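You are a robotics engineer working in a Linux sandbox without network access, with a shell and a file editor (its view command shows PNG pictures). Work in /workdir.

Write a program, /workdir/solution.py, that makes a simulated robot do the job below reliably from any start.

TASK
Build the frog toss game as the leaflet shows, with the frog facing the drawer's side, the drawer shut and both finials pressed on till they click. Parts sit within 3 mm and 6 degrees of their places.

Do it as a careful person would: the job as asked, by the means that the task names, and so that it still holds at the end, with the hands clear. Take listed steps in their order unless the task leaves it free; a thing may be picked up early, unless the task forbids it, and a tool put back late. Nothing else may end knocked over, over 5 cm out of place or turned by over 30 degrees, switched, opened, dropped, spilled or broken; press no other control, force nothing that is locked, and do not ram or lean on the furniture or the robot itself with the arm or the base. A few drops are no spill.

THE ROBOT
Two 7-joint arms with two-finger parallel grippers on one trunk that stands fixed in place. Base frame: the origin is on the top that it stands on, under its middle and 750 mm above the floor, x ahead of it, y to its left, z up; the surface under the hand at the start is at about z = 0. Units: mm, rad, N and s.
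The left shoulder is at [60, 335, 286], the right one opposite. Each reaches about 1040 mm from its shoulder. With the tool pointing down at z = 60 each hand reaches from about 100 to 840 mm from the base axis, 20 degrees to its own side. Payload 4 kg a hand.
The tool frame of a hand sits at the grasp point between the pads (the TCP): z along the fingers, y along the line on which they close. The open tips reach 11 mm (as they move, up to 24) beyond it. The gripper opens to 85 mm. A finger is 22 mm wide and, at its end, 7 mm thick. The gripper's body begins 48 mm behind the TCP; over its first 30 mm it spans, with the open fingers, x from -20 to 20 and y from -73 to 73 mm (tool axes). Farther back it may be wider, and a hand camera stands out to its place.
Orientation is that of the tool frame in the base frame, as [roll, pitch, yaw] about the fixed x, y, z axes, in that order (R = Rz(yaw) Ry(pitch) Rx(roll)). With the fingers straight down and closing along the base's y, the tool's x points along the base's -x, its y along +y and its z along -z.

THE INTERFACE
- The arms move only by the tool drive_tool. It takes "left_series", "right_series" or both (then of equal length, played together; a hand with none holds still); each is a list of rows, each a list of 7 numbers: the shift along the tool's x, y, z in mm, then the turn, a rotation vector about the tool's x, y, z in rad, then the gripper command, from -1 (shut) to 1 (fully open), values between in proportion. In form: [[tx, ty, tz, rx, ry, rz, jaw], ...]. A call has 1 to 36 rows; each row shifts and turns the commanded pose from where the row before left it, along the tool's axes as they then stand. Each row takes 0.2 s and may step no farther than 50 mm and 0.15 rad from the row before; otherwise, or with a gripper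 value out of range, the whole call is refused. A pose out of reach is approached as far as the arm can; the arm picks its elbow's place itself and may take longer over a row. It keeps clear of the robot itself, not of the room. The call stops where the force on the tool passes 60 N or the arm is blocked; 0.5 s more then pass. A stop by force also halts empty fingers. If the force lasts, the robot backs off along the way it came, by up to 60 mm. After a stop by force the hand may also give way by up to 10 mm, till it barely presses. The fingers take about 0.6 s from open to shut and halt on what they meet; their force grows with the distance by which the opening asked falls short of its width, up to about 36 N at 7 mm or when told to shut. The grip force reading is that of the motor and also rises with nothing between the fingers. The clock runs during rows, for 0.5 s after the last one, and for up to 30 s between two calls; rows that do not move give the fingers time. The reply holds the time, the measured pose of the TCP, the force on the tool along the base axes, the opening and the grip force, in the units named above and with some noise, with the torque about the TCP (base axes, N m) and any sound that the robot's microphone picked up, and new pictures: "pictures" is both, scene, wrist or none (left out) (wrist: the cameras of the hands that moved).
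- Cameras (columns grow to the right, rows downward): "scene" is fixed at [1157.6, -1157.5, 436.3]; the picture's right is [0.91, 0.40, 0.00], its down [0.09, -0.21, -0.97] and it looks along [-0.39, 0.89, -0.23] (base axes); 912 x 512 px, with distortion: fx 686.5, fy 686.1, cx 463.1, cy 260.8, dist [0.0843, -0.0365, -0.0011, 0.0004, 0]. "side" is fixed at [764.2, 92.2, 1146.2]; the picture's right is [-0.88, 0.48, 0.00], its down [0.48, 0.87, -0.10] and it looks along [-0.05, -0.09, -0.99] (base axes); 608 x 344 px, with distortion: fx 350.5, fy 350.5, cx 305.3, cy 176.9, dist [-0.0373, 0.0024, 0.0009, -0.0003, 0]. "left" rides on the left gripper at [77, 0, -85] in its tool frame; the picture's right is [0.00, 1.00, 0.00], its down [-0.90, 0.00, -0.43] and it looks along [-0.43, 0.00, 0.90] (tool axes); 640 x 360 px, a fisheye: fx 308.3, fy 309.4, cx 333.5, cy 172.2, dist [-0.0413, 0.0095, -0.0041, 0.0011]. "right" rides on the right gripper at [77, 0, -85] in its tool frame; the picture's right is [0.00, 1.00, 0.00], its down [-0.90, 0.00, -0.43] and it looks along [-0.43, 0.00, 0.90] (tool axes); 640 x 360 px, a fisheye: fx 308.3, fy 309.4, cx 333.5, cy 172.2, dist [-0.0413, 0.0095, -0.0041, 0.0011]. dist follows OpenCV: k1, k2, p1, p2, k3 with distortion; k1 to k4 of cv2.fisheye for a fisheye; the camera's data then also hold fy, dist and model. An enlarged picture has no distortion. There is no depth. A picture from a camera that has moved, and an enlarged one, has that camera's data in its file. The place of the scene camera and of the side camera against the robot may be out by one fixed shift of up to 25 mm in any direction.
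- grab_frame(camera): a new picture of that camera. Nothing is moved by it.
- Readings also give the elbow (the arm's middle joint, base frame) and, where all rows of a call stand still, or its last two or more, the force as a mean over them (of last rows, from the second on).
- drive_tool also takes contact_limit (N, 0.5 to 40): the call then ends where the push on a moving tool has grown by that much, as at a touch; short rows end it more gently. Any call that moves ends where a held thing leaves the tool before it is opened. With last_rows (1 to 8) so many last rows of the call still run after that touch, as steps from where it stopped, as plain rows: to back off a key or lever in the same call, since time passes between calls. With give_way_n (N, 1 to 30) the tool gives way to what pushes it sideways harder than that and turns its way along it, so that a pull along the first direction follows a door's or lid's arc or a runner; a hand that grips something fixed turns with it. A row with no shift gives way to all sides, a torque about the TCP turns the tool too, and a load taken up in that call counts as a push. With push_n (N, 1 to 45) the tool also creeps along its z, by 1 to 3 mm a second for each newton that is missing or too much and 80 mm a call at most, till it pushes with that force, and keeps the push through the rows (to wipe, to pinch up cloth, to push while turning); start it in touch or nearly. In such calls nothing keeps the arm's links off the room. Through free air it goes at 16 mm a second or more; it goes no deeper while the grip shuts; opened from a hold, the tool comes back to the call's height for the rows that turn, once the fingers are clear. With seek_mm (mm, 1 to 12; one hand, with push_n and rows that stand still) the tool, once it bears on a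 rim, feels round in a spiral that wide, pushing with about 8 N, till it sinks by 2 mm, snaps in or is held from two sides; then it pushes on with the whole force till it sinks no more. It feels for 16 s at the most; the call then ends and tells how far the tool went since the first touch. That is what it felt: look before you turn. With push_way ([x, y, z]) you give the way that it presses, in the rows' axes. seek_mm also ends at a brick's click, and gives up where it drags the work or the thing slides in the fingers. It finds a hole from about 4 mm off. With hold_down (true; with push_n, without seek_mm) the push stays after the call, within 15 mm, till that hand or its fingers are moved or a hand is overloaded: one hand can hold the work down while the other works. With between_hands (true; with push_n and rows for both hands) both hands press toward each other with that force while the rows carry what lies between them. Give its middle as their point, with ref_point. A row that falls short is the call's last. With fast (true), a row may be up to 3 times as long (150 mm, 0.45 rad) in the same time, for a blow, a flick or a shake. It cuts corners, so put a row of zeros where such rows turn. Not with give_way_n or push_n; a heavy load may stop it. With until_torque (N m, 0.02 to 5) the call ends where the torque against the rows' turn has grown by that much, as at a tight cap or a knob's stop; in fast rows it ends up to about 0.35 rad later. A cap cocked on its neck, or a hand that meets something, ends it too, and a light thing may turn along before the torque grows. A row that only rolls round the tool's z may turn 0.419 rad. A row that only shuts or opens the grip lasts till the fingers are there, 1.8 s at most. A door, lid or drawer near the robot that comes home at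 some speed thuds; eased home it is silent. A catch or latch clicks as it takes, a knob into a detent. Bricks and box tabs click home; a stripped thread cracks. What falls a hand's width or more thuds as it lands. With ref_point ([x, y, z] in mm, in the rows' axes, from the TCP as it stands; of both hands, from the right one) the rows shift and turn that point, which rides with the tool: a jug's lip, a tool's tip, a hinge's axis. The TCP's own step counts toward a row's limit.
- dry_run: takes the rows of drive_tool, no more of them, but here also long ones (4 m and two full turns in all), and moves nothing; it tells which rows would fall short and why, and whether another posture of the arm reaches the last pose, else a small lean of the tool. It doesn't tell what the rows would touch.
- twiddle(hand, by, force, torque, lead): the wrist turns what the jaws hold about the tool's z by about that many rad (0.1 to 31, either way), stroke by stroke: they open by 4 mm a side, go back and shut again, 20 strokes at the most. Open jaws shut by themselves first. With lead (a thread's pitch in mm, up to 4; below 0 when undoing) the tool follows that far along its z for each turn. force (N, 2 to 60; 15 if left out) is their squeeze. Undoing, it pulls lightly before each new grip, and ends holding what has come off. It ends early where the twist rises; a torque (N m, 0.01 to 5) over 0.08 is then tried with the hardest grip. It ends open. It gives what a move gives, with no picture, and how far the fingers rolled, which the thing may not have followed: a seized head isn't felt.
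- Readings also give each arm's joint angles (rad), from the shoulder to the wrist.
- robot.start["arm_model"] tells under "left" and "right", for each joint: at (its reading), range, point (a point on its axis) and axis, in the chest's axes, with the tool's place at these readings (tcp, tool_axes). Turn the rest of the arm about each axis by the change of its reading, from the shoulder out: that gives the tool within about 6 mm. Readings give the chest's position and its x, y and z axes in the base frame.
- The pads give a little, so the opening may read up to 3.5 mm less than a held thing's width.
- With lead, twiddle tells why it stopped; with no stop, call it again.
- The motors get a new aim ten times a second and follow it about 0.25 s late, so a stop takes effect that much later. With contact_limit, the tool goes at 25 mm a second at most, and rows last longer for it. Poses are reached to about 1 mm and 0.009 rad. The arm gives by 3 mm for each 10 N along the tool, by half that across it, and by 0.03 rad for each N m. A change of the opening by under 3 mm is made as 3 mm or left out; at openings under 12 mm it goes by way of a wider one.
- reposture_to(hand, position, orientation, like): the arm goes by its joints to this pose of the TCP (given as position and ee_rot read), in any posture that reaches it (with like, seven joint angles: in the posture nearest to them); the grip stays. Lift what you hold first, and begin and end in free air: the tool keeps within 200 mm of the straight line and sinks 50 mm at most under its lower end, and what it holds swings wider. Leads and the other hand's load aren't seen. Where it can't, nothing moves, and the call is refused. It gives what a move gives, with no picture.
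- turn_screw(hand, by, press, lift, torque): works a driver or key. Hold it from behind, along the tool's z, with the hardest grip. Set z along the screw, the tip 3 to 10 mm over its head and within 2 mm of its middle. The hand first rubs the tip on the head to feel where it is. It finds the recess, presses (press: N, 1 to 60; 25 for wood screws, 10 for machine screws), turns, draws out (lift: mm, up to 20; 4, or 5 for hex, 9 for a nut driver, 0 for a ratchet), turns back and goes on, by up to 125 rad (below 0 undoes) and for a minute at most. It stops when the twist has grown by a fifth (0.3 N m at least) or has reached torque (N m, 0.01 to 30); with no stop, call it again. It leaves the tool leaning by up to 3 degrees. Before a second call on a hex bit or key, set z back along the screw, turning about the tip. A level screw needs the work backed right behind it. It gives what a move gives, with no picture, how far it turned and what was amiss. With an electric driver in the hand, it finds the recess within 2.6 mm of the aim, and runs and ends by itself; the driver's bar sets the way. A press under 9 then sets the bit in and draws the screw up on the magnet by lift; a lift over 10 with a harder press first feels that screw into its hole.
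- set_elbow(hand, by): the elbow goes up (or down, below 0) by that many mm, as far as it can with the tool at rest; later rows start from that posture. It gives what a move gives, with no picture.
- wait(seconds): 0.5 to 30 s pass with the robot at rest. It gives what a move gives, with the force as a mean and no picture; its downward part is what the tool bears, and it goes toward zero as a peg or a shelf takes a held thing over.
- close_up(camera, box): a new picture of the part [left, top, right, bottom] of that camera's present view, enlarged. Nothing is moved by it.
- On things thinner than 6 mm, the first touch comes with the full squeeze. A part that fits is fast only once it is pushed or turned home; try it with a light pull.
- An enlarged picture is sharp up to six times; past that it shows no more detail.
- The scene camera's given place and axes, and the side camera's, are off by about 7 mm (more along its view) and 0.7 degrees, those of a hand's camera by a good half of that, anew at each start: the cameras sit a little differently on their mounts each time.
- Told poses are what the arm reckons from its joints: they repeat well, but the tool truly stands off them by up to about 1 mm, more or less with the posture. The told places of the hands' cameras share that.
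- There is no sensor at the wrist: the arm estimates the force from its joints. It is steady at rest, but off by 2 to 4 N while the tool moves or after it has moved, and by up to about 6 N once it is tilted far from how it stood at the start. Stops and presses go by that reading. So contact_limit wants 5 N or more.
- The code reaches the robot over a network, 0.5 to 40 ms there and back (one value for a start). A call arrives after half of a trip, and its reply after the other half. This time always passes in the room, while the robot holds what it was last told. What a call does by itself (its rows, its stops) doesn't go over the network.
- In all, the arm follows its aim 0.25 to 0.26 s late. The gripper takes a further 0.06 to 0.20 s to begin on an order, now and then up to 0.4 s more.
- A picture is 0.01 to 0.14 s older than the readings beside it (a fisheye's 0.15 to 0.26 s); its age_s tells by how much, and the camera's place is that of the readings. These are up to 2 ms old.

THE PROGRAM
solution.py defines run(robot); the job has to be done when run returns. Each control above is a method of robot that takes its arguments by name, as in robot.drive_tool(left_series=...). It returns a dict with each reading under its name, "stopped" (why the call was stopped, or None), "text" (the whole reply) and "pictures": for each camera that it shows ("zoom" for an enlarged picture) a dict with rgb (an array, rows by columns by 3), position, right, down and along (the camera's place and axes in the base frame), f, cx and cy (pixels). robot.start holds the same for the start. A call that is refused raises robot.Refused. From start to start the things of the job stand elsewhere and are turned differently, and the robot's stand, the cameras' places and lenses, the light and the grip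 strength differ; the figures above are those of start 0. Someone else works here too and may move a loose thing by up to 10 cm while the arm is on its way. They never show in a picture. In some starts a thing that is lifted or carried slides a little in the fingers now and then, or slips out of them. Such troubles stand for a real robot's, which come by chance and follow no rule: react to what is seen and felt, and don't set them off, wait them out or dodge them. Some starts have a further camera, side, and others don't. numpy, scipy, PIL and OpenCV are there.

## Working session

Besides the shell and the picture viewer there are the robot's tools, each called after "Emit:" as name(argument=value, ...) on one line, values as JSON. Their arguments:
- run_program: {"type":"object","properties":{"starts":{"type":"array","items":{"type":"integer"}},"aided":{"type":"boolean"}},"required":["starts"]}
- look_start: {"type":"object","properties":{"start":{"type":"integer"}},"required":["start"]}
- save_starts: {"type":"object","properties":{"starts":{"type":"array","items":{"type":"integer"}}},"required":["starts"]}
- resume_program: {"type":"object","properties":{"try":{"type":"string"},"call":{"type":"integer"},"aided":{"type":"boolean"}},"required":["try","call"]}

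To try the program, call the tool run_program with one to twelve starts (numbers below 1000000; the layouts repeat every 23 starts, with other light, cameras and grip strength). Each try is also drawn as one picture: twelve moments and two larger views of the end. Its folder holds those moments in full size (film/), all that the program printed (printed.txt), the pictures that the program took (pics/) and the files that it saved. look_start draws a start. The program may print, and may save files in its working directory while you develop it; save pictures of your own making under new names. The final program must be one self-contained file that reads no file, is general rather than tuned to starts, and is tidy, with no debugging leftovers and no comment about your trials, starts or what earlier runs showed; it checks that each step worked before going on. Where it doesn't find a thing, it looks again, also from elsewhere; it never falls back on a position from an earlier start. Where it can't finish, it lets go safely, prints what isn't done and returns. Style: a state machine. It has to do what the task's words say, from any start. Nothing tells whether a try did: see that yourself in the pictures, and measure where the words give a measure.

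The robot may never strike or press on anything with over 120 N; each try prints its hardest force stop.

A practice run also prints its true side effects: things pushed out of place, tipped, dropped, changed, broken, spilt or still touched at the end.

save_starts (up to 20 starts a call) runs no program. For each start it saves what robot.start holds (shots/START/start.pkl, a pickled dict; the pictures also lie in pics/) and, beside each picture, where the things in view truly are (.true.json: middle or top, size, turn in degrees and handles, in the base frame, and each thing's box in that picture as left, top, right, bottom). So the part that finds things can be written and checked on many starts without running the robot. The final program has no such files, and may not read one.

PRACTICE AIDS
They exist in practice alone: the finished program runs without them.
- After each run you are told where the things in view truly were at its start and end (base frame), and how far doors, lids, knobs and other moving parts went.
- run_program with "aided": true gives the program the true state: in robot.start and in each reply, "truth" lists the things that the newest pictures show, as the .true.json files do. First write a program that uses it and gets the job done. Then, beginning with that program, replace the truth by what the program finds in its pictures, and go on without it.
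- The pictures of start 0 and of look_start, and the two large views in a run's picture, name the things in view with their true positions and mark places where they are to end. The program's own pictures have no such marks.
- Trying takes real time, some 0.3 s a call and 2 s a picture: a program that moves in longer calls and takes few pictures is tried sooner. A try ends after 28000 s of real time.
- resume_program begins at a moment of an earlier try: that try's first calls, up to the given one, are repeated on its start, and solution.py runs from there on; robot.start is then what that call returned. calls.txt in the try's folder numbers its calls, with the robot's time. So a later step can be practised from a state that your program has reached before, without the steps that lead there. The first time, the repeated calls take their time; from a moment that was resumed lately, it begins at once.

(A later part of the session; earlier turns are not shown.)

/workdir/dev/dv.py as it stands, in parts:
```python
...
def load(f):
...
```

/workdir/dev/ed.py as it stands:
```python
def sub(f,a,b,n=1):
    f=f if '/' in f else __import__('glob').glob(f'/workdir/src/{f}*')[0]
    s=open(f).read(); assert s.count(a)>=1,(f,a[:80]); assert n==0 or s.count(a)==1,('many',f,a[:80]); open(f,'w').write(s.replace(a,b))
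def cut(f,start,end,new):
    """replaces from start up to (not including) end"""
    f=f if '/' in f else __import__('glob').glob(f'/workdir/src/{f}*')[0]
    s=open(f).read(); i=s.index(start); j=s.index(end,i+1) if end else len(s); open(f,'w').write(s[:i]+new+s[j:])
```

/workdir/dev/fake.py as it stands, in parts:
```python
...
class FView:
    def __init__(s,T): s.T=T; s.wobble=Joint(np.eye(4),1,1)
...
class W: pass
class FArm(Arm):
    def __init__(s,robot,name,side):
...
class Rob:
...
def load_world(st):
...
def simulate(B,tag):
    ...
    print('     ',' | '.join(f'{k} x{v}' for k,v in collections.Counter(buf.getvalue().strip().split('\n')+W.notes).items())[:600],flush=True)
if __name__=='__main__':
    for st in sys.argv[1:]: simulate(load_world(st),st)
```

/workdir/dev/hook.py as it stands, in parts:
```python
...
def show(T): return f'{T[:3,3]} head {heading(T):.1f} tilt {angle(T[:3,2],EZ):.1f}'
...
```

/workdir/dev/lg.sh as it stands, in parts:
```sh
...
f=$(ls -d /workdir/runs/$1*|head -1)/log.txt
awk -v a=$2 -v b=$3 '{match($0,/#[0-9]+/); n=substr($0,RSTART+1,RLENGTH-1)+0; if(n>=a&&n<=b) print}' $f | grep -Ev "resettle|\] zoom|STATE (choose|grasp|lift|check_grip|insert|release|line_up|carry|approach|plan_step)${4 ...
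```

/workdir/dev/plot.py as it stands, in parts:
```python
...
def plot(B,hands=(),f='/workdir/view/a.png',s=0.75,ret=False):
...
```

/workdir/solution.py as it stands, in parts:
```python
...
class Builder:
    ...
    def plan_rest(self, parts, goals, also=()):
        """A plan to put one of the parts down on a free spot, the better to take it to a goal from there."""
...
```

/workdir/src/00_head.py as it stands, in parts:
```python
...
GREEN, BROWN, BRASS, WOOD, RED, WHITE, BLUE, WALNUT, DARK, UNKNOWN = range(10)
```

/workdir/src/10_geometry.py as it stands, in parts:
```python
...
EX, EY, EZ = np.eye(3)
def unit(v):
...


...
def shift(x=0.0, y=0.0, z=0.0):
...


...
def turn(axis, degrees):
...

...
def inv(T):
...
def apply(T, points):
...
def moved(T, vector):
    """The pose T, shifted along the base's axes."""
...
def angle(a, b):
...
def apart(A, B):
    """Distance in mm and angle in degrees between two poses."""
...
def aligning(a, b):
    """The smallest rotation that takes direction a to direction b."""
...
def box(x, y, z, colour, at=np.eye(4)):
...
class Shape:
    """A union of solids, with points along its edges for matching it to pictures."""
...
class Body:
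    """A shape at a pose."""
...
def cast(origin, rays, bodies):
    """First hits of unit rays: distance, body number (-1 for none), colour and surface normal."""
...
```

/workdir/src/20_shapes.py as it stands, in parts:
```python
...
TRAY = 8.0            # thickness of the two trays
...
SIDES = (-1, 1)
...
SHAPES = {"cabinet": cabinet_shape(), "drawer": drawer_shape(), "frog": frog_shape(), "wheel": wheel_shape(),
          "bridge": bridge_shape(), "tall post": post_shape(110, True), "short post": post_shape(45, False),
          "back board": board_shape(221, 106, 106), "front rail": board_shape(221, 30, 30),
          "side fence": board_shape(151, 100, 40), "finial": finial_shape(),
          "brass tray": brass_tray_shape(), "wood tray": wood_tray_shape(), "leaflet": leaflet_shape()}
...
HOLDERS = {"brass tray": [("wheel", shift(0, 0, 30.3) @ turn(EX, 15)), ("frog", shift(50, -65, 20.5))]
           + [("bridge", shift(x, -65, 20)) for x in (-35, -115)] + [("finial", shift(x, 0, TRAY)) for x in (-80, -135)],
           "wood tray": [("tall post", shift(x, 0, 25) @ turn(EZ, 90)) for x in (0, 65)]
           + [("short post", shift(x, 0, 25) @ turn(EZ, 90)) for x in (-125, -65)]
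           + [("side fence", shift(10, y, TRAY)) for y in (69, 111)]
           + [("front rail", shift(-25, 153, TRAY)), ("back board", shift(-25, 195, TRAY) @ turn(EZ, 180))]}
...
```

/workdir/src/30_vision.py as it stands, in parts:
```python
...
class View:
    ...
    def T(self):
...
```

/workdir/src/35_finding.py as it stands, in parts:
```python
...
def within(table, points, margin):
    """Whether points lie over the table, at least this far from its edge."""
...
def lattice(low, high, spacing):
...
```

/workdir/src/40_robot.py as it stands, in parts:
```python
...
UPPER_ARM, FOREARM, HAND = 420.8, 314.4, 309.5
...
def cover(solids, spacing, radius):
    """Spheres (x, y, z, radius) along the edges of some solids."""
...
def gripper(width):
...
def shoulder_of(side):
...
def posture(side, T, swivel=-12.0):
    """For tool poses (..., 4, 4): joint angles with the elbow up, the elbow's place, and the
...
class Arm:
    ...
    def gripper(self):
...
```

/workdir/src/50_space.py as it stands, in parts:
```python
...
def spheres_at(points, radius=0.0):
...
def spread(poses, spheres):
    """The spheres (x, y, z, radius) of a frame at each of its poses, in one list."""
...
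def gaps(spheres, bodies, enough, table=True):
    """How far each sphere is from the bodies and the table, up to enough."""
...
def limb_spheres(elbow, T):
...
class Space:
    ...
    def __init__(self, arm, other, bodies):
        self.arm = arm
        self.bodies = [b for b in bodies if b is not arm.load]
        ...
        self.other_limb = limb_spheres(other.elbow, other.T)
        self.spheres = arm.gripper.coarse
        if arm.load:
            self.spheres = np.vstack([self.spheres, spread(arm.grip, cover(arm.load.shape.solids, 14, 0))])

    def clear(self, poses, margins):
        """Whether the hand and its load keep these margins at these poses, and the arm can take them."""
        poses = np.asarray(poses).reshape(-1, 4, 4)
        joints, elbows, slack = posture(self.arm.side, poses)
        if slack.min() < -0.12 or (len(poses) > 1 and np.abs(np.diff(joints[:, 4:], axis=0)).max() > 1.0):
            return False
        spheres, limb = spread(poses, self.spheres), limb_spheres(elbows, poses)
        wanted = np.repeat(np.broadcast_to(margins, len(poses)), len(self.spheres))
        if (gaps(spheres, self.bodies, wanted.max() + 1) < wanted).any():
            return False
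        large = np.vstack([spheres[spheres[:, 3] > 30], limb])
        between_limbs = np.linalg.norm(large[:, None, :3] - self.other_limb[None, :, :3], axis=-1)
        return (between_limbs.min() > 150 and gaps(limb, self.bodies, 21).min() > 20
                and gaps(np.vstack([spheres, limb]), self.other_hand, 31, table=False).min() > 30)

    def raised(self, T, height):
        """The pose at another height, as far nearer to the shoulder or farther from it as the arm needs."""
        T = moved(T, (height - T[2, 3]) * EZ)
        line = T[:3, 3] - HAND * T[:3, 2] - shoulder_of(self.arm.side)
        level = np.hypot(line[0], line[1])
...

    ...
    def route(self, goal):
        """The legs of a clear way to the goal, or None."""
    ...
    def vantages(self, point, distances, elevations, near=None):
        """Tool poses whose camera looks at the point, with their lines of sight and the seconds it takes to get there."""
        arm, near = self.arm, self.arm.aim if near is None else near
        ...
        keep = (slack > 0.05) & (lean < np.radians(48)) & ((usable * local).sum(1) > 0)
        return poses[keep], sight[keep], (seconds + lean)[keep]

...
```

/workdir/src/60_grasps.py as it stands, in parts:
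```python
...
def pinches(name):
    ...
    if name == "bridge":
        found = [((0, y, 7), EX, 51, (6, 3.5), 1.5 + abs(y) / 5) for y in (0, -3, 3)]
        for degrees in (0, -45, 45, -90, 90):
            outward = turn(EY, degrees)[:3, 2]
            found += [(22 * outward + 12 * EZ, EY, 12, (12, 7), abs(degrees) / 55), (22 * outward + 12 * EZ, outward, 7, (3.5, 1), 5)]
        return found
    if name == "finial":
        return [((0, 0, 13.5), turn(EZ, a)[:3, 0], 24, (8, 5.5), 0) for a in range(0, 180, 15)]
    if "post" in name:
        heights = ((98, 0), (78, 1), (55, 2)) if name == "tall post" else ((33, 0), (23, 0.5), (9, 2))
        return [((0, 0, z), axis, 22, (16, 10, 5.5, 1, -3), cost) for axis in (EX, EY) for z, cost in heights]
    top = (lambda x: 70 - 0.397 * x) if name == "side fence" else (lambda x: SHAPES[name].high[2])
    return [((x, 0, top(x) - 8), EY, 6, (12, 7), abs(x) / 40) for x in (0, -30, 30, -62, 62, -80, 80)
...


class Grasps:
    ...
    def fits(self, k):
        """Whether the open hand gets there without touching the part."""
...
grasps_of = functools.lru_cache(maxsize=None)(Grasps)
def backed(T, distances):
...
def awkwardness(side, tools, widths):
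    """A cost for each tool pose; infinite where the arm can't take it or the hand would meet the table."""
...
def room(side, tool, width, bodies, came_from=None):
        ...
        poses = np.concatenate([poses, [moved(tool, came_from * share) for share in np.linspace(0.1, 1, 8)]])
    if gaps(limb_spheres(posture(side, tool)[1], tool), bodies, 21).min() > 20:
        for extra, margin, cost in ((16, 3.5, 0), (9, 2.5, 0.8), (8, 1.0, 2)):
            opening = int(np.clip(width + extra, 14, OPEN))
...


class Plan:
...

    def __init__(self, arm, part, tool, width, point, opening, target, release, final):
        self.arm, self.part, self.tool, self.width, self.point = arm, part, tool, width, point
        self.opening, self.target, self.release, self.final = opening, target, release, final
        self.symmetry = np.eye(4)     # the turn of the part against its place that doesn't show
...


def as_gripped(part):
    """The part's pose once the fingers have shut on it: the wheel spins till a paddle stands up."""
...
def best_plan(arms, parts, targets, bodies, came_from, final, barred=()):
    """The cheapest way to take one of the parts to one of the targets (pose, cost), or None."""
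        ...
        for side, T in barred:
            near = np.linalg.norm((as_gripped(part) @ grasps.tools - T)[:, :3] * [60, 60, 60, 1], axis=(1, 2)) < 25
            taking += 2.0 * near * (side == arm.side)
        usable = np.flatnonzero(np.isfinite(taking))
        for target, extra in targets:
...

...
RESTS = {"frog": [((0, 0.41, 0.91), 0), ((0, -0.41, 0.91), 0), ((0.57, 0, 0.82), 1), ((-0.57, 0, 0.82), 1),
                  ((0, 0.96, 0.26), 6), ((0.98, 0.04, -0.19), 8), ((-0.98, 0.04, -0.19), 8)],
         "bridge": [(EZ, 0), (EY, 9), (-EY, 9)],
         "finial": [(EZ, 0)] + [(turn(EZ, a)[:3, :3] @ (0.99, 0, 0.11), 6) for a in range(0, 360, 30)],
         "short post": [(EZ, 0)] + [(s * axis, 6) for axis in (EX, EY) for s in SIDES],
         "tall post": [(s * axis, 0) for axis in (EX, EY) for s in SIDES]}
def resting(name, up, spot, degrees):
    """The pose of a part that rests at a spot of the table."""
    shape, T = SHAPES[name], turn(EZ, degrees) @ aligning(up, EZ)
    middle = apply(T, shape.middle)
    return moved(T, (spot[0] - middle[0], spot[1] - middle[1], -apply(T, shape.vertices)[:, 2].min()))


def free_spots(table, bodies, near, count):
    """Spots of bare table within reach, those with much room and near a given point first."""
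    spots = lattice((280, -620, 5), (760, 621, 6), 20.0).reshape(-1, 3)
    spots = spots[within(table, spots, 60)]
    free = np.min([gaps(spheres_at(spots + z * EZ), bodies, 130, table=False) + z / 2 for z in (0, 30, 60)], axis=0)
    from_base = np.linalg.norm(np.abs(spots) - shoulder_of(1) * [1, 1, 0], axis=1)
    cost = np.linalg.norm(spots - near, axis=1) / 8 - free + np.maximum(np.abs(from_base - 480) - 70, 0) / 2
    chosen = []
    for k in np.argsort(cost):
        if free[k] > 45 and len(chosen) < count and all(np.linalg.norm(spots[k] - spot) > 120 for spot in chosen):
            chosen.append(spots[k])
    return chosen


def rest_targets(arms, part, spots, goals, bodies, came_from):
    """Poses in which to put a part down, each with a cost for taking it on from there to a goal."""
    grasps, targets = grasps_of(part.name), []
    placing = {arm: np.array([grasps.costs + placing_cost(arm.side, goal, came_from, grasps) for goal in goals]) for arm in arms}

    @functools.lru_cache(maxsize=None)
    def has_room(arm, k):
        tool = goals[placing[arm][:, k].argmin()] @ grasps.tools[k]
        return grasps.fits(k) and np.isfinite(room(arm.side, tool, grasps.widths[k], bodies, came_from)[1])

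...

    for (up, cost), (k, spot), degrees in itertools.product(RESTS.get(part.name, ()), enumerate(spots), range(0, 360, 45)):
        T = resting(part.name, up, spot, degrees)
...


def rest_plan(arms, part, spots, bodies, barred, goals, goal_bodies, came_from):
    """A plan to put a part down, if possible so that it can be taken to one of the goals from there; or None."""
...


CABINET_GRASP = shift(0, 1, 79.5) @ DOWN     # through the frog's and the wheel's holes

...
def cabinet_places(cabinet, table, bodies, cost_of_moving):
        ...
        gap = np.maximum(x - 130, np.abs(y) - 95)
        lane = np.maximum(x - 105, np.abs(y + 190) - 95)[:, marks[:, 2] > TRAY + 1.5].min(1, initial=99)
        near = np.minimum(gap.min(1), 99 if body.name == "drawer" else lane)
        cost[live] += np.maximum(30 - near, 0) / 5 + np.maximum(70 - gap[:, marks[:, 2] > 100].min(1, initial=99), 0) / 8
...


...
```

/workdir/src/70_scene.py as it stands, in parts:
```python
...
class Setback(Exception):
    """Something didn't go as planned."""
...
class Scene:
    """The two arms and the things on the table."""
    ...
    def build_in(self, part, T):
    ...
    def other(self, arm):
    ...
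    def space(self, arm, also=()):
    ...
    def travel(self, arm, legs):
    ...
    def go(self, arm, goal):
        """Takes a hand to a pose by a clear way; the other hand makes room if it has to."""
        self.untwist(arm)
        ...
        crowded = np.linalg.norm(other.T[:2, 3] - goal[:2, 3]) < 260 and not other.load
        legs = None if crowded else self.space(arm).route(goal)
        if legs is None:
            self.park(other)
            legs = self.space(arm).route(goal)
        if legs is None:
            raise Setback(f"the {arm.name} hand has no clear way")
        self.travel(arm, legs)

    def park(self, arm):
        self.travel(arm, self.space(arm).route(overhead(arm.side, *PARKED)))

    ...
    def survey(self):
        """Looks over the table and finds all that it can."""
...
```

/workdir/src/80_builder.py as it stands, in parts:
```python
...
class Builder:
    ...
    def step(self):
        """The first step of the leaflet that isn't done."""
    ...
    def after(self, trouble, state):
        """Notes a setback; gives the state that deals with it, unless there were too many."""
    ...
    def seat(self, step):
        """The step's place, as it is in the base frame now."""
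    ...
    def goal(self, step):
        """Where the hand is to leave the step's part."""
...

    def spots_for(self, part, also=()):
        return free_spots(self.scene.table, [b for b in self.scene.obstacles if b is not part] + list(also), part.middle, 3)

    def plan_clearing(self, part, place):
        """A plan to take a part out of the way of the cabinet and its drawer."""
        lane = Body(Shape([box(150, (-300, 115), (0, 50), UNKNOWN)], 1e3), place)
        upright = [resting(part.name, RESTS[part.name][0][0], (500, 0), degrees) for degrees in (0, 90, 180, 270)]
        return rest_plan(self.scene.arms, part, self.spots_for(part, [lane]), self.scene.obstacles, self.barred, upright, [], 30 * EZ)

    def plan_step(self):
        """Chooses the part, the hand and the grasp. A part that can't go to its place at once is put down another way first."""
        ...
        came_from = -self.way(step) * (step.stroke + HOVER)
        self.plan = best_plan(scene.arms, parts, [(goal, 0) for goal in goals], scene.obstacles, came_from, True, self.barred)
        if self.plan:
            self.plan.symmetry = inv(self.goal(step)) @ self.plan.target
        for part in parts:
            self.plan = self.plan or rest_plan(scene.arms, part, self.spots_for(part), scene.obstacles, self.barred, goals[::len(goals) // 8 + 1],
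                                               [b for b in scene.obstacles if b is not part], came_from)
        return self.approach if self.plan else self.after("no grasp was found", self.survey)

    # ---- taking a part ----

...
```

View /workdir/view/a.png

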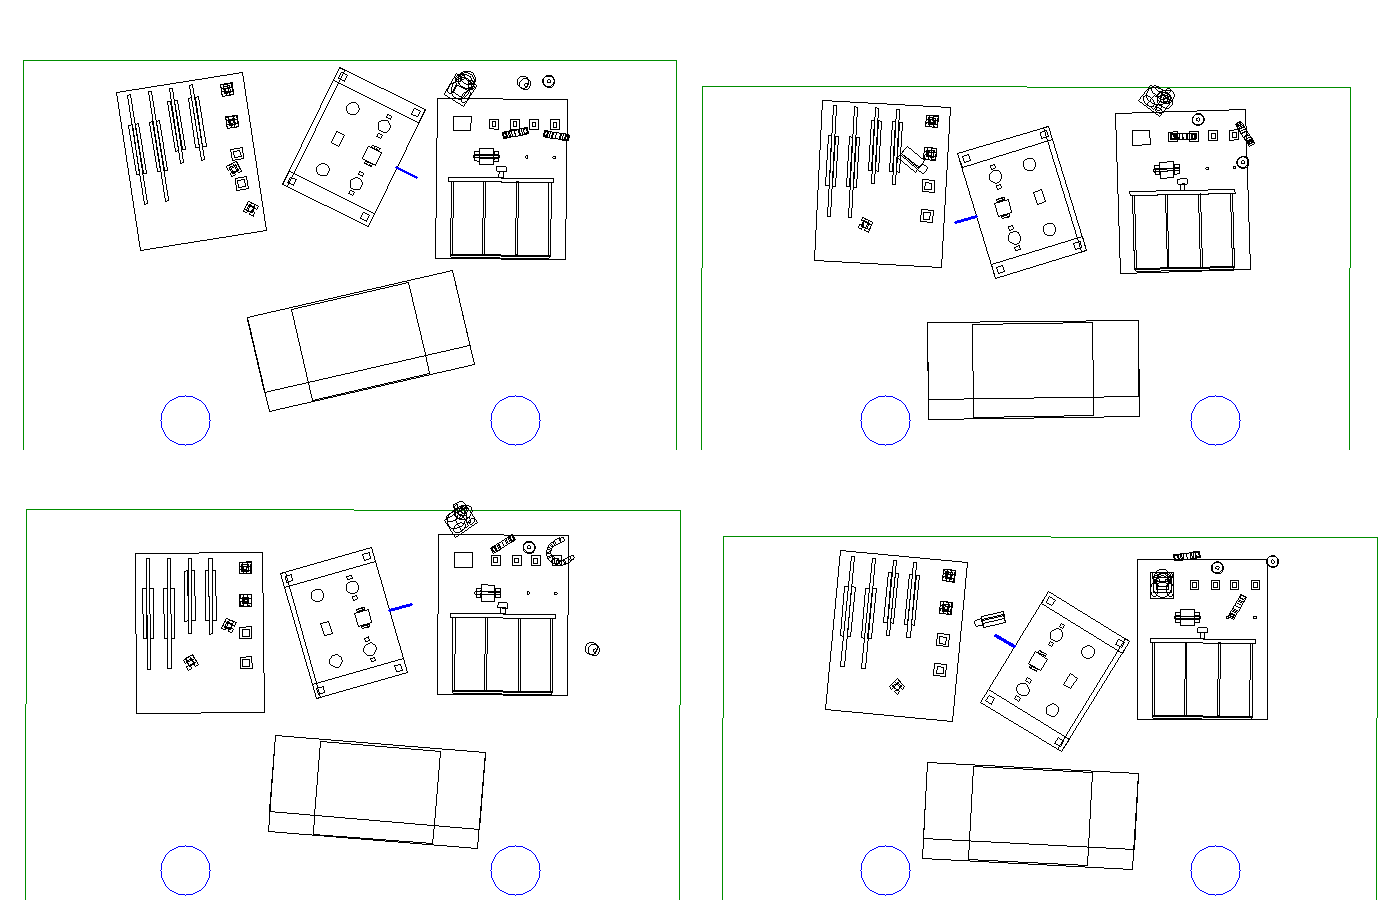

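```bash
cd /workdir/dev && python3 - <<'E'
from ed import *
sub('60','''[:, marks[:, 2] > TRAY + 1.5].min(1, initial=99)
        near''','''[:, (marks[:, 2] > TRAY + 1.5) | (body.name not in HOLDERS)].min(1, initial=99)
        near''')
E
cat >> fake.py <<'E'
E
cat > why.py <<'E'
import fake; from fake import *
def why(space,goal):
    arm=space.arm; print('  WHY',arm.name,'from',arm.aim[:3,3],'z',arm.aim[:3,2],'to',goal[:3,3],'z',goal[:3,2],'q',posture(arm.side,goal)[0],round(float(posture(arm.side,goal)[2]),2))
    def rep(poses,margins):
        poses=np.asarray(poses).reshape(-1,4,4); joints,elbows,slack=posture(arm.side,poses); o=[]
        if slack.min()<-.12: o.append(f'slack {slack.min():.2f} @{slack.argmin()}/{len(poses)} q{joints[slack.argmin()]}')
        if len(poses)>1 and np.abs(np.diff(joints[:,4:],axis=0)).max()>1: o.append('jump')
        sp,limb=spread(poses,space.spheres),limb_spheres(elbows,poses); w=np.repeat(np.broadcast_to(margins,len(poses)),len(space.spheres))
        for b in space.bodies+[None]:
            g=gaps(sp,[b] if b else [],30,table=not b)-w
            if g.min()<0: o.append(f'{b and b.name} {g.min():.0f} @{g.argmin()//len(space.spheres)}/{len(poses)}')
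        large=np.vstack([sp[sp[:,3]>30],limb]); d=np.linalg.norm(large[:,None,:3]-space.other_limb[None,:,:3],axis=-1).min()
        if d<=150: o.append(f'limbs {d:.0f}')
        if gaps(limb,space.bodies,21).min()<=20: o.append('limb-body')
        if gaps(np.vstack([sp,limb]),space.other_hand,31,table=False).min()<=30: o.append('other hand')
        if o: out.append(', '.join(o))
        return not o
    out=[]; space.clear=rep; space.route(goal)
    for l in out[:1]+out[-7::3]+out[-1:]: print('      ',l[:170])
_go=Scene.go; seen=set()
def go(s,arm,goal):
    try: _go(s,arm,goal)
    except Setback:
        k=(id(s),W.b.step.name)
        if k not in seen: seen.add(k); print('  other',s.other(arm).T[:3,3],W.b.state,W.b.step.name); why(s.space(arm),goal)
        raise
Scene.go=go
if __name__=='__main__':
    for st in sys.argv[1:]: simulate(load_world(st),st)
E
(timeout 500 python3 why.py 6 8 9 > /tmp/a.txt &  timeout 500 python3 why.py 17 18 19 20 >/tmp/b.txt; wait); cat /tmp/a.txt /tmp/b.txt | cut -c1-330
```

```text
== 6: cab [553.  12.],16 -> [510.   0.],-10 rows 872 dry 41 cpu 21 rests [] nowatch 0 []
      other [ 450. -480.  340.] approach frog x1 |   WHY left from [450. 480. 340.] z [ 0.  0. -1.] to [ 757.16 -149.09   73.56] z [ 0.23 -0.88 -0.41] q [ 0.4   1.33  0.21  0.9  -1.71  0.97  1.39] 0.59 x1 |        limb-body x5 | frog: the left hand has no clear way x11 | Not done: frog, wheel, bridge, bridge, tall post, tall pos
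== 8: cab [606.  -8.],-26 -> [510.  60.],0 rows 364 dry 8 cpu 4 rests [] nowatch 0 []
      other [305.21 -46.02 185.01] shut_drawer drawer x1 |   WHY right from [510.   -66.   111.86] z [ 0.  0. -1.] to [ 510.  -146.   115.5] z [ 0.  0. -1.] q [ 0.6   0.65  0.34  1.65 -0.26  0.89 -1.74] 0.49 x1 |        limbs 121, other hand x5 | drawer: the right hand has no clear way x9 | drawer: the left hand has no clear way
== 17: cab [496.  55.],-163 -> [490.  40.],-20 rows 1660 dry 60 cpu 50 rests [] nowatch 0 []
      short post: no grasp was found x11 | Not done: short post, back board, front rail, side fence, side fence, finial, finial x1
== 18: cab [565.  11.],8 -> [480.   0.],-10 rows 3386 dry 83 cpu 26 rests ['bridge', 'bridge', 'bridge', 'bridge'] nowatch 0 []
      The game is built. x1 | hand gap -1.5 brass tray in grasp finial x1 | hand gap 0.4 brass tray in lift finial x1
== 19: cab [578.  12.],-96 -> [510.   0.],-20 rows 3010 dry 77 cpu 13 rests ['frog'] nowatch 0 []
      The game is built. x1 | hand gap -0.2 tall post in insert finial x1Traceback (most recent call last):
  File "/workdir/dev/why.py", line 29, in <module>
    for st in sys.argv[1:]: simulate(load_world(st),st)
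                            ~~~~~~~~^^^^^^^^^^^^^^^^^^^
  File "/workdir/dev/fake.py", line 67, in simulate
    with contextlib.redirect_stdout(sys.stdout if VERB else buf): b.run()
                                                                  ~~~~~^^
  File "/workdir/src/80_builder.py", line 33, in run
    state = state()
  File "/workdir/src/80_builder.py", line 120, in make_room
    self.plan = self.plan_clearing(in_the_way[0], place)
                ~~~~~~~~~~~~~~~~~~^^^^^^^^^^^^^^^^^^^^^^
  File "/workdir/src/80_builder.py", line 136, in plan_clearing
    return rest_plan(self.scene.arms, part, self.spots_for(part, [lane]), self.scene.obstacles, self.barred, upright, [], 30 * EZ)
  File "/workdir/src/60_grasps.py", line 207, in rest_plan
    targets, plans = rest_targets(arms, part, spots, goals, goal_bodies, came_from), []
                     ~~~~~~~~~~~~^^^^^^^^^^^^^^^^^^^^^^^^^^^^^^^^^^^^^^^^^^^^^^^^^^
  File "/workdir/src/60_grasps.py", line 201, in rest_targets
    targets += [(T, cost)] + [(moved(T, 4.5 * EZ), cost + 3)] * (part.name == "finial" and up[2] < 0.5)
                             ~~~~~~~~~~~~~~~~~~~~~~~~~~~~~~~~~^~~~~~~~~~~~~~~~~~~~~~~~~~~~~~~~~~~~~~~~~
TypeError: can't multiply sequence by non-int of type 'numpy.bool'
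Traceback (most recent call last):
  File "/workdir/dev/why.py", line 29, in <module>
    for st in sys.argv[1:]: simulate(load_world(st),st)
                            ~~~~~~~~^^^^^^^^^^^^^^^^^^^
  File "/workdir/dev/fake.py", line 67, in simulate
    with contextlib.redirect_stdout(sys.stdout if VERB else buf): b.run()
                                                                  ~~~~~^^
  File "/workdir/src/80_builder.py", line 33, in run
    state = state()
  File "/workdir/src/80_builder.py", line 120, in make_room
    self.plan = self.plan_clearing(in_the_way[0], place)
                ~~~~~~~~~~~~~~~~~~^^^^^^^^^^^^^^^^^^^^^^
  File "/workdir/src/80_builder.py", line 136, in plan_clearing
    return rest_plan(self.scene.arms, part, self.spots_for(part, [lane]), self.scene.obstacles, self.barred, upright, [], 30 * EZ)
  File "/workdir/src/60_grasps.py", line 207, in rest_plan
    targets, plans = rest_targets(arms, part, spots, goals, goal_bodies, came_from), []
                     ~~~~~~~~~~~~^^^^^^^^^^^^^^^^^^^^^^^^^^^^^^^^^^^^^^^^^^^^^^^^^^
  File "/workdir/src/60_grasps.py", line 201, in rest_targets
    targets += [(T, cost)] + [(moved(T, 4.5 * EZ), cost + 3)] * (part.name == "finial" and up[2] < 0.5)
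                             ~~~~~~~~~~~~~~~~~~~~~~~~~~~~~~~~~^~~~~~~~~~~~~~~~~~~~~~~~~~~~~~~~~~~~~~~~~
TypeError: can't multiply sequence by non-int of type 'numpy.bool'
```

```bash
cd /workdir/dev && python3 - <<'E'
from ed import *
sub('60','''        targets += [(T, cost)] + [(moved(T, 4.5 * EZ), cost + 3)] * (part.name == "finial" and up[2] < 0.5)
''','''        targets.append((T, cost))
        if part.name == "finial" and up[2] < 0.5:     # the fingers may need room under it
            targets.append((moved(T, 4.5 * EZ), cost + 3))
''')
sub('60','''    if gaps(limb_spheres(posture(side, tool)[1], tool), bodies, 21).min() > 20:
''','''    if gaps(limb_spheres(posture(side, poses[::3])[1], poses[::3]), bodies, 26).min() > 25:
''')
sub('60','''        return [((0, 0, z), axis, 22, (16, 10, 5.5, 1, -3), cost) for axis in (EX, EY) for z, cost in heights]
''','''        found = [((0, 0, z), axis, 22, (16, 10, 5.5, 1, -3), cost) for axis in (EX, EY) for z, cost in heights]
        if name == "short post":
            found += [((0, 0, 15), EZ, 60, (6, 2), 4)] + [((0, 0, -8), axis, 12, (5, 1), 5) for axis in (EX, EY)]
        return found
''')
cut('50','        self.spheres = arm.gripper.coarse','    def raised','''        self.spheres = arm.gripper.coarse
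        if arm.load:
            self.spheres = np.vstack([self.spheres, spread(arm.grip, cover(arm.load.shape.solids, 14, 0))])
        self.least = np.minimum((-0.12, 150, 20, 30), self.leeway(arm.aim[None]) - (0.02, 4, 2, 2))

    def leeway(self, poses):
        """The margin of the joints, and the gaps from arm to arm, from arm to things and to the other hand."""
        _, elbows, slack = posture(self.arm.side, poses)
        spheres, limb = spread(poses, self.spheres), limb_spheres(elbows, poses)
        large = np.vstack([spheres[spheres[:, 3] > 30], limb])
        return np.array([slack.min(), np.linalg.norm(large[:, None, :3] - self.other_limb[None, :, :3], axis=-1).min(),
                         gaps(limb, self.bodies, 25).min(), gaps(np.vstack([spheres, limb]), self.other_hand, 35, table=False).min()])

    def clear(self, poses, margins):
        """Whether the hand and its load keep these margins at these poses, and the arm can take them."""
        poses = np.asarray(poses).reshape(-1, 4, 4)
        joints, _, slack = posture(self.arm.side, poses)
        if slack.min() < self.least[0] or np.abs(np.diff(joints[:, 4:], axis=0)).max(initial=0) > 1.0:
            return False
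        wanted = np.repeat(np.broadcast_to(margins, len(poses)), len(self.spheres))
        return (gaps(spread(poses, self.spheres), self.bodies, wanted.max() + 1) >= wanted).all() and (self.leeway(poses) > self.least).all()

''')
sub('50','''        return poses[keep], sight[keep], (seconds + lean)[keep]''','''        crossing = np.maximum(-arm.side * (poses[:, 1, 3] - HAND * poses[:, 1, 2]) + 60, 0) / 60
        return poses[keep], sight[keep], (seconds + lean + crossing)[keep]''')
sub('50','with their lines of sight and the seconds it takes to get there.','with their lines of sight and a cost in seconds.')
cut('70','''        legs = None if crowded''','    def park','''        legs = None if crowded else self.space(arm).route(goal)
        for making_room in (other, arm, other):
            if legs is None:
                self.park(making_room)
                legs = self.space(arm).route(goal)
        if legs is None:
            raise Setback(f"the {arm.name} hand has no clear way")
        self.travel(arm, legs)

''')
sub('60','''    def __init__(self, arm, part, tool, width, point, opening, target, release, final):
        self.arm, self.part, self.tool, self.width, self.point = arm, part, tool, width, point
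        self.opening, self.target, self.release, self.final = opening, target, release, final''','''    def __init__(self, arm, part, tool, width, point, opening, target, release, final, cost=0.0):
        self.arm, self.part, self.tool, self.width, self.point = arm, part, tool, width, point
        self.opening, self.target, self.release, self.final, self.cost = opening, target, release, final, cost''')
sub('60','opening, target, release, final)\n    log','opening, target, release, final, least)\n    log')
sub('60','''            near = np.linalg.norm((as_gripped(part) @ grasps.tools - T)[:, :3] * [60, 60, 60, 1], axis=(1, 2)) < 25
            taking += 2.0 * near * (side == arm.side)
''','''            off = np.linalg.norm((as_gripped(part) @ grasps.tools - T)[:, :3] * [60, 60, 60, 1], axis=(1, 2))
            taking += 3.0 * np.exp(-(off / 35) ** 2) * (side == arm.side)
''')
cut('80','''        self.plan = best_plan(scene.arms, parts, [(goal''','''        return self.approach if self.plan else self.after("no grasp''','''        self.plan = best_plan(scene.arms, parts, [(goal, 0) for goal in goals], scene.obstacles, came_from, True, self.barred)
        if self.plan:
            self.plan.symmetry = inv(self.goal(step)) @ self.plan.target
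        for part in parts if not self.plan or self.plan.cost > 11 else ():
            detour = rest_plan(scene.arms, part, self.spots_for(part), scene.obstacles, self.barred, goals[::len(goals) // 8 + 1],
                               [b for b in scene.obstacles if b is not part], came_from)
            if detour and (not self.plan or detour.cost < self.plan.cost + 2 * self.plan.final):
                self.plan = detour
''')
E
sed -i 's/^    out=\[\]; space.clear=rep; space.route(goal)/    out=[]; space.clear=rep; space.route(goal); print("      least",space.least)/' why.py
cat > all.sh <<'E'
#!/bin/bash
cd /workdir/dev; printf '%s\n' "$@" | OMP_NUM_THREADS=1 OPENBLAS_NUM_THREADS=1 xargs -P2 -I{} sh -c 'timeout ${T:-150} python3 why.py {} 2>&1 | tail -4 || true; ' | cut -c1-${W:-420}
E
chmod +x all.sh; ./all.sh 6 8 9 17 20 2 15;  V=1 timeout 70 python3 fake.py 1 | grep -A12 "plan_step short post" | grep -v STATE | tail -12 | cut -c1-150
```

```text
== 6: cab [553.  12.],16 -> [510.   0.],-10 rows 3222 dry 82 cpu 26 rests ['frog', 'bridge', 'finial'] nowatch 0 []
      The game is built. x1
== 8: cab [606.  -8.],-26 -> [510.  60.],0 rows 3240 dry 80 cpu 32 rests ['frog', 'finial', 'finial'] nowatch 0 []
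      The game is built. x1 | hand gap -0.2 tall post in insert finial x1
== 9: cab [599.  52.],-13 -> [510.  30.],-10 rows 1258 dry 53 cpu 25 rests ['drawer', 'frog'] nowatch 0 []
      bridge: no grasp was found x11 | Not done: bridge, tall post, tall post, short post, short post, back board, front rail, side fence, side fence, finial, finial x1
== 20: cab [485.  51.],167 -> [490.  20.],-10 rows 3597 dry 84 cpu 38 rests ['drawer', 'frog', 'short post', 'short post'] nowatch 0 ['plan_step/short post 14s']
      The game is built. x1
== 17: cab [496.  55.],-163 -> [490.  40.],-20 rows 1658 dry 60 cpu 57 rests [] nowatch 0 []
      short post: no grasp was found x11 | Not done: short post, back board, front rail, side fence, side fence, finial, finial x1
== 15: cab [431. -54.],15 -> [420. -70.],150 rows 1450 dry 39 cpu 6 rests [] nowatch 0 []
      short post: it wasn't found x3 | Not done: short post, short post, back board, front rail, side fence, side fence, finial, finial x1
== 2: cab [460.  22.],10 -> [460.   0.],-20 rows 2883 dry 68 cpu 14 rests [] nowatch 0 []
      The game is built. x1
```

```bash
cd /workdir/dev && (V=1 timeout 90 python3 -u fake.py 1 > /tmp/a.txt; grep -A14 "plan_step short post" /tmp/a.txt | grep -v STATE | tail -22 | cut -c1-150 | sed 's/np.int64//;s/array//') ; python3 - <<'E'
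from fake import *
def render(B,point,eye,size=420,fov=0.3):
    z=unit(point-eye); x=unit(np.cross(z,EZ if abs(z[2])<.99 else EX)); y=np.cross(z,x); g=np.linspace(-fov,fov,size)
    u,v=np.meshgrid(g,g); rays=unit(z+u[...,None]*x+v[...,None]*y).reshape(-1,3)
    d,w,c,n=cast(eye,rays,B); pal=np.array([(90,160,90),(70,90,120),(40,190,220),(130,180,220),(40,40,200),(240,240,240),(200,120,40),(40,60,90),(20,20,20),(150,150,150)])
    return (pal[c]*(0.6+0.4*n@unit([.4,.6,1]))[:,None]).clip(0,255).reshape(size,size,3).astype(np.uint8)
ims=[]
for st,n in ((9,'bridge'),(17,'short post')):
    B=load_world(st); p=[b for b in B if b.name==n and angle(b.T[:3,2],EZ)>45][0]
    ims.append(np.hstack([render(B,p.middle,p.middle+e) for e in (np.array([-1,0,300.]),np.array([-150,-100,220.]),np.array([150,100,200.]))]))
cv2.imwrite('/workdir/view/a.png',np.vstack(ims))
import inspect
E
python3 - <<'E'
s='''
def render(B,point,eye,size=420,fov=0.3):
    z=unit(point-eye); x=unit(np.cross(z,EZ if abs(z[2])<.99 else EX)); y=np.cross(z,x); g=np.linspace(-fov,fov,size)
    u,v=np.meshgrid(g,g); rays=unit(z+u[...,None]*x+v[...,None]*y).reshape(-1,3)
    d,w,c,n=cast(eye,rays,B); pal=np.array([(90,160,90),(70,90,120),(40,190,220),(130,180,220),(40,40,200),(240,240,240),(200,120,40),(40,60,90),(90,90,90),(150,150,150)])
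    return (pal[c]*(0.6+0.4*n@unit([.4,.6,1]))[:,None]).clip(0,255).reshape(size,size,3).astype(np.uint8)
'''
open('/workdir/dev/plot.py','a').write(s)
E
```

```text
    plan ('left', 'short post', ([ 0,  0, 33]), (22), 38, 38, 'lean', 10, 10) 44.78 7494 2
    plan None inf 0 0
--
    plan None inf 163 0
    plan ('left', 'short post', ([ 0,  0, 33]), (22), 38, 38, 'lean', 10, 10) 35.08 13481 3
    plan None inf 171 0
    plan ('left', 'short post', ([ 0,  0, 23]), (22), 38, 38, 'lean', 10, 10) 35.63 11044 7
    plan None inf 154 0
    plan ('left', 'short post', ([ 0,  0, 33]), (22), 38, 38, 'lean', 10, 10) 50.78 9798 2
    plan None inf 0 0
    plan ('left', 'short post', ([ 0,  0, 33]), (22), 38, 38, 'lean', 10, 10) 50.78 8599 2
    plan None inf 0 0
    plan ('left', 'short post', ([ 0,  0, 33]), (22), 38, 38, 'lean', 10, 10) 50.78 7494 2
    plan None inf 0 0
--
    plan None inf 163 0
    plan ('left', 'short post', ([ 0,  0, 33]), (22), 38, 38, 'lean', 10, 10) 41.08 13481 3
    plan None inf 171 0
    plan ('left', 'short post', ([ 0,  0, 23]), (22), 38, 38, 'lean', 10, 10) 41.63 11044 7
    plan None inf 154 0
    plan ('left', 'short post', ([ 0,  0, 33]), (22), 38, 38, 'lean', 10, 10) 56.78 9798 2
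    plan None inf 0 0
```

View /workdir/view/a.png

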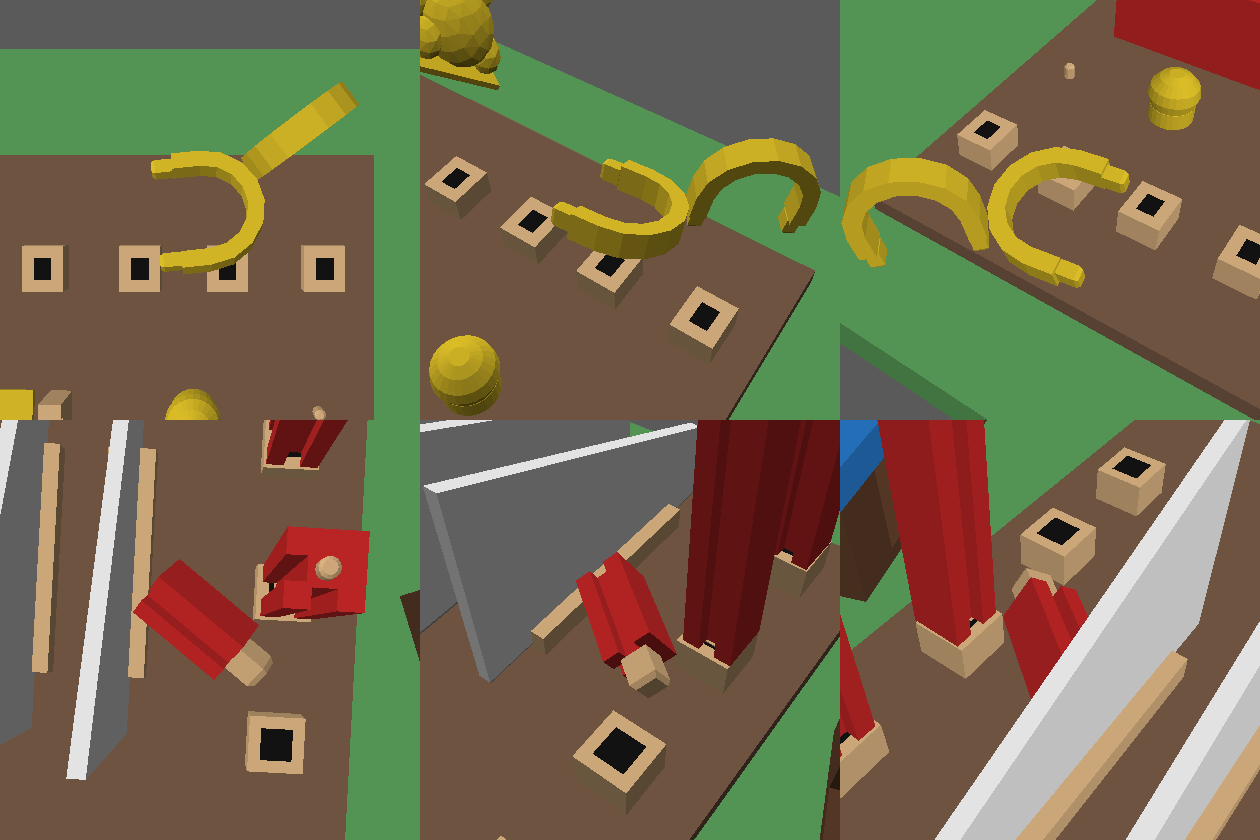

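```bash
cd /workdir/dev && cat > p3.py <<'E'
from fake import *; from plot import *
def at(st,cab,name,skip=0):
    B=load_world(st); W.B=B; W.rows=W.dry=W.pics=0; W.notes=[]; W.states=[]; b=W.b=Builder(Rob()); s=b.scene; s.survey(); s.cabinet.T=shift(*cab[:2])@turn(EZ,cab[2])
    for step in b.steps:
        if step.name==name:
            if not skip: break
            skip-=1
        p=min((p for p in s.loose if p.name==step.name),key=lambda p:angle(p.T[:3,2],EZ)); p.T=b.seat(step); s.build_in(p,p.T); step.part=p; step.done=True
    return b
if __name__=='__main__':
    b=at(1,(460,-10,-20),'short post',1); s=b.scene; p=[p for p in s.loose if p.name=='short post'][0]
    spots=b.spots_for(p); print(spots); g=[b.goal(b.step)]; print(show(g[0]))
    t0=time.time(); T=rest_targets(s.arms,p,spots,g,[x for x in s.obstacles if x is not p],37*EZ); print(time.time()-t0)
    print(np.array([c for _,c in T]).reshape(5,-1).round())
    plot([s.table]+s.things+[Body(p.shape,resting(p.name,EZ,x,0)) for x in spots],s=.6)
E
python3 p3.py
```

```text
[array([560., 560.,   5.]), array([440., 580.,   5.]), array([560., 120.,   5.])]
[ 541.3  -125.79   69.  ] rot [ 0.  0. 70.] head 70.00 tilt 0.00
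2.8138885498046875
[[ 0.  0.  0.  0.  0.  0.  0.  0.  1.  1.  1.  1.  1.  1.  1.  1.  2.  2.  2.  2.  2.  2.  2.  2.]
 [31. 31. 31. 31. 31. 31. 31. 31. 32. 32. 32. 32. 32. 32. 32. 32. 33. 33. 33. 16. 15. 16. 15. 17.]
 [15. 31. 14. 31. 31. 31. 31. 14. 18. 32. 15. 15. 32. 32. 16. 15. 20. 16. 18. 33. 33. 33. 16. 33.]
 [31. 31. 31. 31. 31. 31. 31. 31. 32. 32. 32. 32. 32. 32. 32. 32. 33. 33. 19. 33. 18. 33. 33. 33.]
 [14. 15. 31. 31. 16. 15. 16. 31. 16. 16. 17. 32. 17. 16. 21. 32. 15. 33. 33. 17. 17. 17. 15. 16.]]
```

View /workdir/view/a.png

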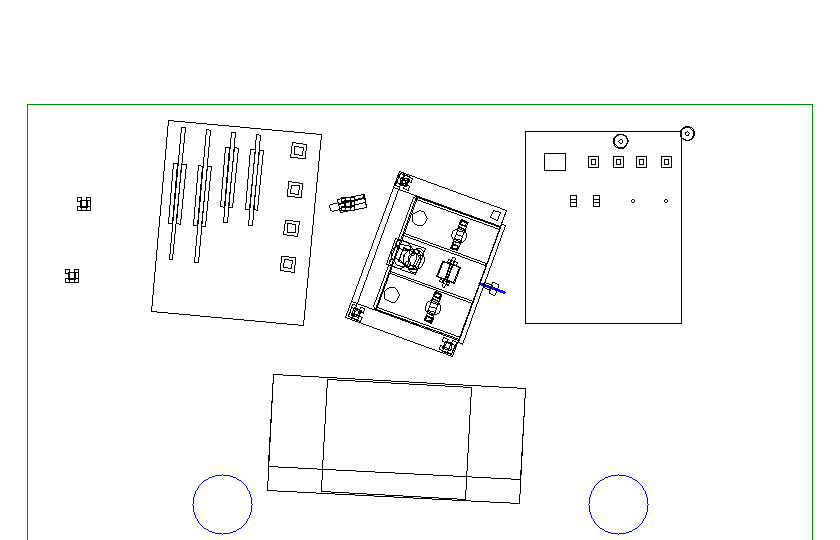

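```bash
cd /workdir/dev && python3 - <<'E'
from ed import *
sub('60','''    """The pose of a part that rests at a spot of the table."""
    shape, T = SHAPES[name], turn(EZ, degrees) @ aligning(up, EZ)
    middle = apply(T, shape.middle)
    return moved(T, (spot[0] - middle[0], spot[1] - middle[1], -apply(T, shape.vertices)[:, 2].min()))
''','''    """The pose of a part that rests at a spot."""
    shape, T = SHAPES[name], turn(EZ, degrees) @ aligning(up, EZ)
    return moved(T, spot - np.r_[apply(T, shape.middle)[:2], apply(T, shape.vertices)[:, 2].min()])
''')
cut('60','def free_spots','def rest_targets','''def free_spots(table, bodies, near, count):
    """Bare spots of the table and the trays, those with much room, within easy reach and near some points first."""
    spots = lattice((280, -620, 0), (760, 621, 1), 20.0).reshape(-1, 3)
    spots = spots[within(table, spots, 60)]
    level = np.ones(len(spots), bool)
    for tray in (body for body in bodies if body.name in HOLDERS):
        slab, local = tray.shape.solids[0], apply(inv(tray.T), spots)
        outside = np.maximum(slab.low - local, local - slab.high)[:, :2].max(1)
        spots[outside < 0, 2] = TRAY
        level &= np.abs(outside) > 40
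    bodies = [Body(Shape(b.shape.solids[1:], 1e3), b.T) if b.name in HOLDERS else b for b in bodies]
    free = np.min([gaps(spheres_at(spots + z * EZ), bodies, 130, table=False) + z / 2 for z in (3, 30, 60)], axis=0)
    from_base = np.linalg.norm(np.abs(spots) - shoulder_of(1) * [1, 1, 0], axis=1)
    cost = np.mean([np.linalg.norm(spots - p, axis=1) for p in near], axis=0) / 6 - free + np.maximum(np.abs(from_base - 480) - 70, 0) / 2
    chosen = []
    for k in np.argsort(cost):
        if level[k] and free[k] > 45 and len(chosen) < count and all(np.linalg.norm(spots[k] - spot) > 120 for spot in chosen):
            chosen.append(spots[k])
    return chosen


''')
cut('60','def rest_plan','CABINET_GRASP =','''def rest_plan(arms, part, spots, bodies, barred, goals, came_from):
    """A plan to put a part down so that it can be taken from there to one of the goals; failing that, so that
    it can be stood up from there; failing that, anyhow. Or None."""
    if part.name not in RESTS:
        return None
    others, plans = [body for body in bodies if body is not part], []
    upright = [resting(part.name, RESTS[part.name][0][0], spot, degrees) for spot in spots for degrees in range(0, 360, 90)]
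    for goals, came_from, extra in ((goals, came_from, 0), (upright, 30 * EZ, 8)):
        targets = rest_targets(arms, part, spots, goals, others, came_from) if goals else []
        for _ in range(8):
            plan = best_plan(arms, [part], [(T, cost + extra) for T, cost in targets], bodies, 30 * EZ, False, barred)
            if not plan or (plan.cost > 25 + extra and plans):
                break
            if best_plan(arms, [Body(part.shape, plan.target, part.name)], [(goal, 0) for goal in goals], others, came_from, True):
                return plan
            plans.append(plan)
            targets = [(T, cost) for T, cost in targets if (apart(T, plan.target) > np.array([20, 50])).any()]
    return plans[0] if plans else None


''')
sub('60','itertools.product(RESTS.get(part.name, ()), enumerate','itertools.product(RESTS[part.name], enumerate')
sub('60','''        found = [((0, y, 7), EX, 51, (6, 3.5), 1.5 + abs(y) / 5) for y in (0, -3, 3)]
        for degrees in (0, -45, 45, -90, 90):
            outward = turn(EY, degrees)[:3, 2]
            found += [(22 * outward + 12 * EZ, EY, 12, (12, 7), abs(degrees) / 55), (22 * outward + 12 * EZ, outward, 7, (3.5, 1), 5)]
        return found
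''','''        found = [((0, y, 7), EX, 51, (6, 3.5), 1.5 + abs(y) / 5) for y in (0, -3, 3)]
        found += [((22 * s, 0, 4), EX, 7, (4, 1), 4) for s in SIDES]
        for degrees in (0, -45, 45, -90, 90):
            outward = turn(EY, degrees)[:3, 2]
            found.append((22 * outward + 12 * EZ, EY, 12, (12, 7), abs(degrees) / 55))
            found += [(20 * outward + 12 * EZ, outward, 11, (4, 1), 5)] * (abs(degrees) < 90)
        return found
''')
cut('80','    def spots_for','    def plan_step','''    def plan_rest(self, part, goals=(), came_from=None, also=()):
        """A plan to put a part down on a free spot, the better to take it to a goal from there."""
        scene = self.scene
        spots = free_spots(scene.table, [b for b in scene.obstacles if b is not part] + list(also), [part.middle, scene.cabinet.middle], 3)
        return rest_plan(scene.arms, part, spots, scene.obstacles, self.barred, goals, came_from)

''')
sub('80','''                self.plan = self.plan_clearing(in_the_way[0], place)
''','''                lane = Body(Shape([box(150, (-300, 115), (0, 50), UNKNOWN)], 1e3), place)
                self.plan = self.plan_rest(in_the_way[0], also=[lane])
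''')
sub('80','''            detour = rest_plan(scene.arms, part, self.spots_for(part), scene.obstacles, self.barred, goals[::len(goals) // 8 + 1],
                               [b for b in scene.obstacles if b is not part], came_from)
''','''            detour = self.plan_rest(part, goals[::len(goals) // 8 + 1], came_from)
''')
E
cat > p4.py <<'E'
from p3 import *
b=at(17,(490,40,-20),'short post',1); s=b.scene; p=[p for p in s.loose if p.name=='short post'][0]
O=[x for x in s.obstacles if x is not p and np.linalg.norm(x.middle-p.middle)<300]; print(show(p.T),p.T[:3,:3])
g=grasps_of(p.name); tools=p.T@g.tools; aw=np.minimum(*[awkwardness(a.side,tools,g.widths) for a in s.arms]); R=[]
for k in np.flatnonzero(np.isfinite(aw)):
    if g.fits(k):
        sp=spread(backed(tools[k],(0,7,15,25,40,60)),gripper(g.widths[k]+8).fine); gs=[(gaps(sp,[x],5,table=False).min(),x.name) for x in O]; R.append((min(gs),k))
R.sort(reverse=True)
for r,k in R[:8]: print(round(r[0],1),r[1],g.points[k],g.widths[k],tools[k,:3,2],tools[k,:3,3],round(g.costs[k]+aw[k],1))
E
python3 p4.py; ./all.sh 1 9 20 18
```

```text
[567.02 259.98  23.51] rot [  6.08 101.43  81.61] head 140.15 tilt 90.08 [[-0.64 -0.42  0.64]
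 [ 0.54  0.35  0.77]
 [-0.55  0.84 -0.  ]]
2.8 wood tray [0 0 9] 22 [ 0.61 -0.07 -0.79] [556.13 268.71  44.97] 12.2
2.8 wood tray [0 0 9] 22 [ 0.61 -0.07 -0.79] [556.13 268.71  44.97] 9.6
2.8 wood tray [0 0 9] 22 [ 0.68  0.08 -0.73] [555.59 268.07  44.97] 10.8
1.6 wood tray [0 0 9] 22 [ 0.61 -0.07 -0.79] [554.29 265.35  43.83] 12.7
1.6 wood tray [0 0 9] 22 [ 0.61 -0.07 -0.79] [554.29 265.35  43.83] 10.1
1.1 wood tray [0 0 9] 22 [ 0.68  0.08 -0.73] [554.21 264.71  43.29] 10.0
1.0 side fence [0 0 9] 22 [ 0.61 -0.07 -0.79] [557.97 272.08  46.11] 13.0
1.0 side fence [0 0 9] 22 [ 0.61 -0.07 -0.79] [557.97 272.08  46.11] 10.5
== 1: cab [457. -10.],148 -> [460. -10.],-20 rows 3068 dry 71 cpu 19 rests ['short post'] nowatch 0 []
      The game is built. x1
== 9: cab [599.  52.],-13 -> [510.  30.],-10 rows 3582 dry 90 cpu 61 rests ['drawer', 'frog', 'bridge', 'bridge', 'bridge'] nowatch 0 ['plan_step/bridge 12s', 'plan_step/bridge 15s']
      The game is built. x1
== 20: cab [485.  51.],167 -> [490.  20.],-10 rows 3596 dry 83 cpu 53 rests ['drawer', 'frog', 'short post', 'short post'] nowatch 0 ['plan_step/short post 25s']
      The game is built. x1
== 18: cab [565.  11.],8 -> [480.   0.],-10 rows 3324 dry 83 cpu 82 rests ['bridge', 'bridge', 'bridge', 'bridge'] nowatch 0 ['plan_step/bridge 26s', 'plan_step/bridge 18s', 'plan_step/bridge 15s']
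      The game is built. x1 | hand gap -1.5 brass tray in grasp finial x1 | hand gap 0.4 brass tray in lift finial x1
```

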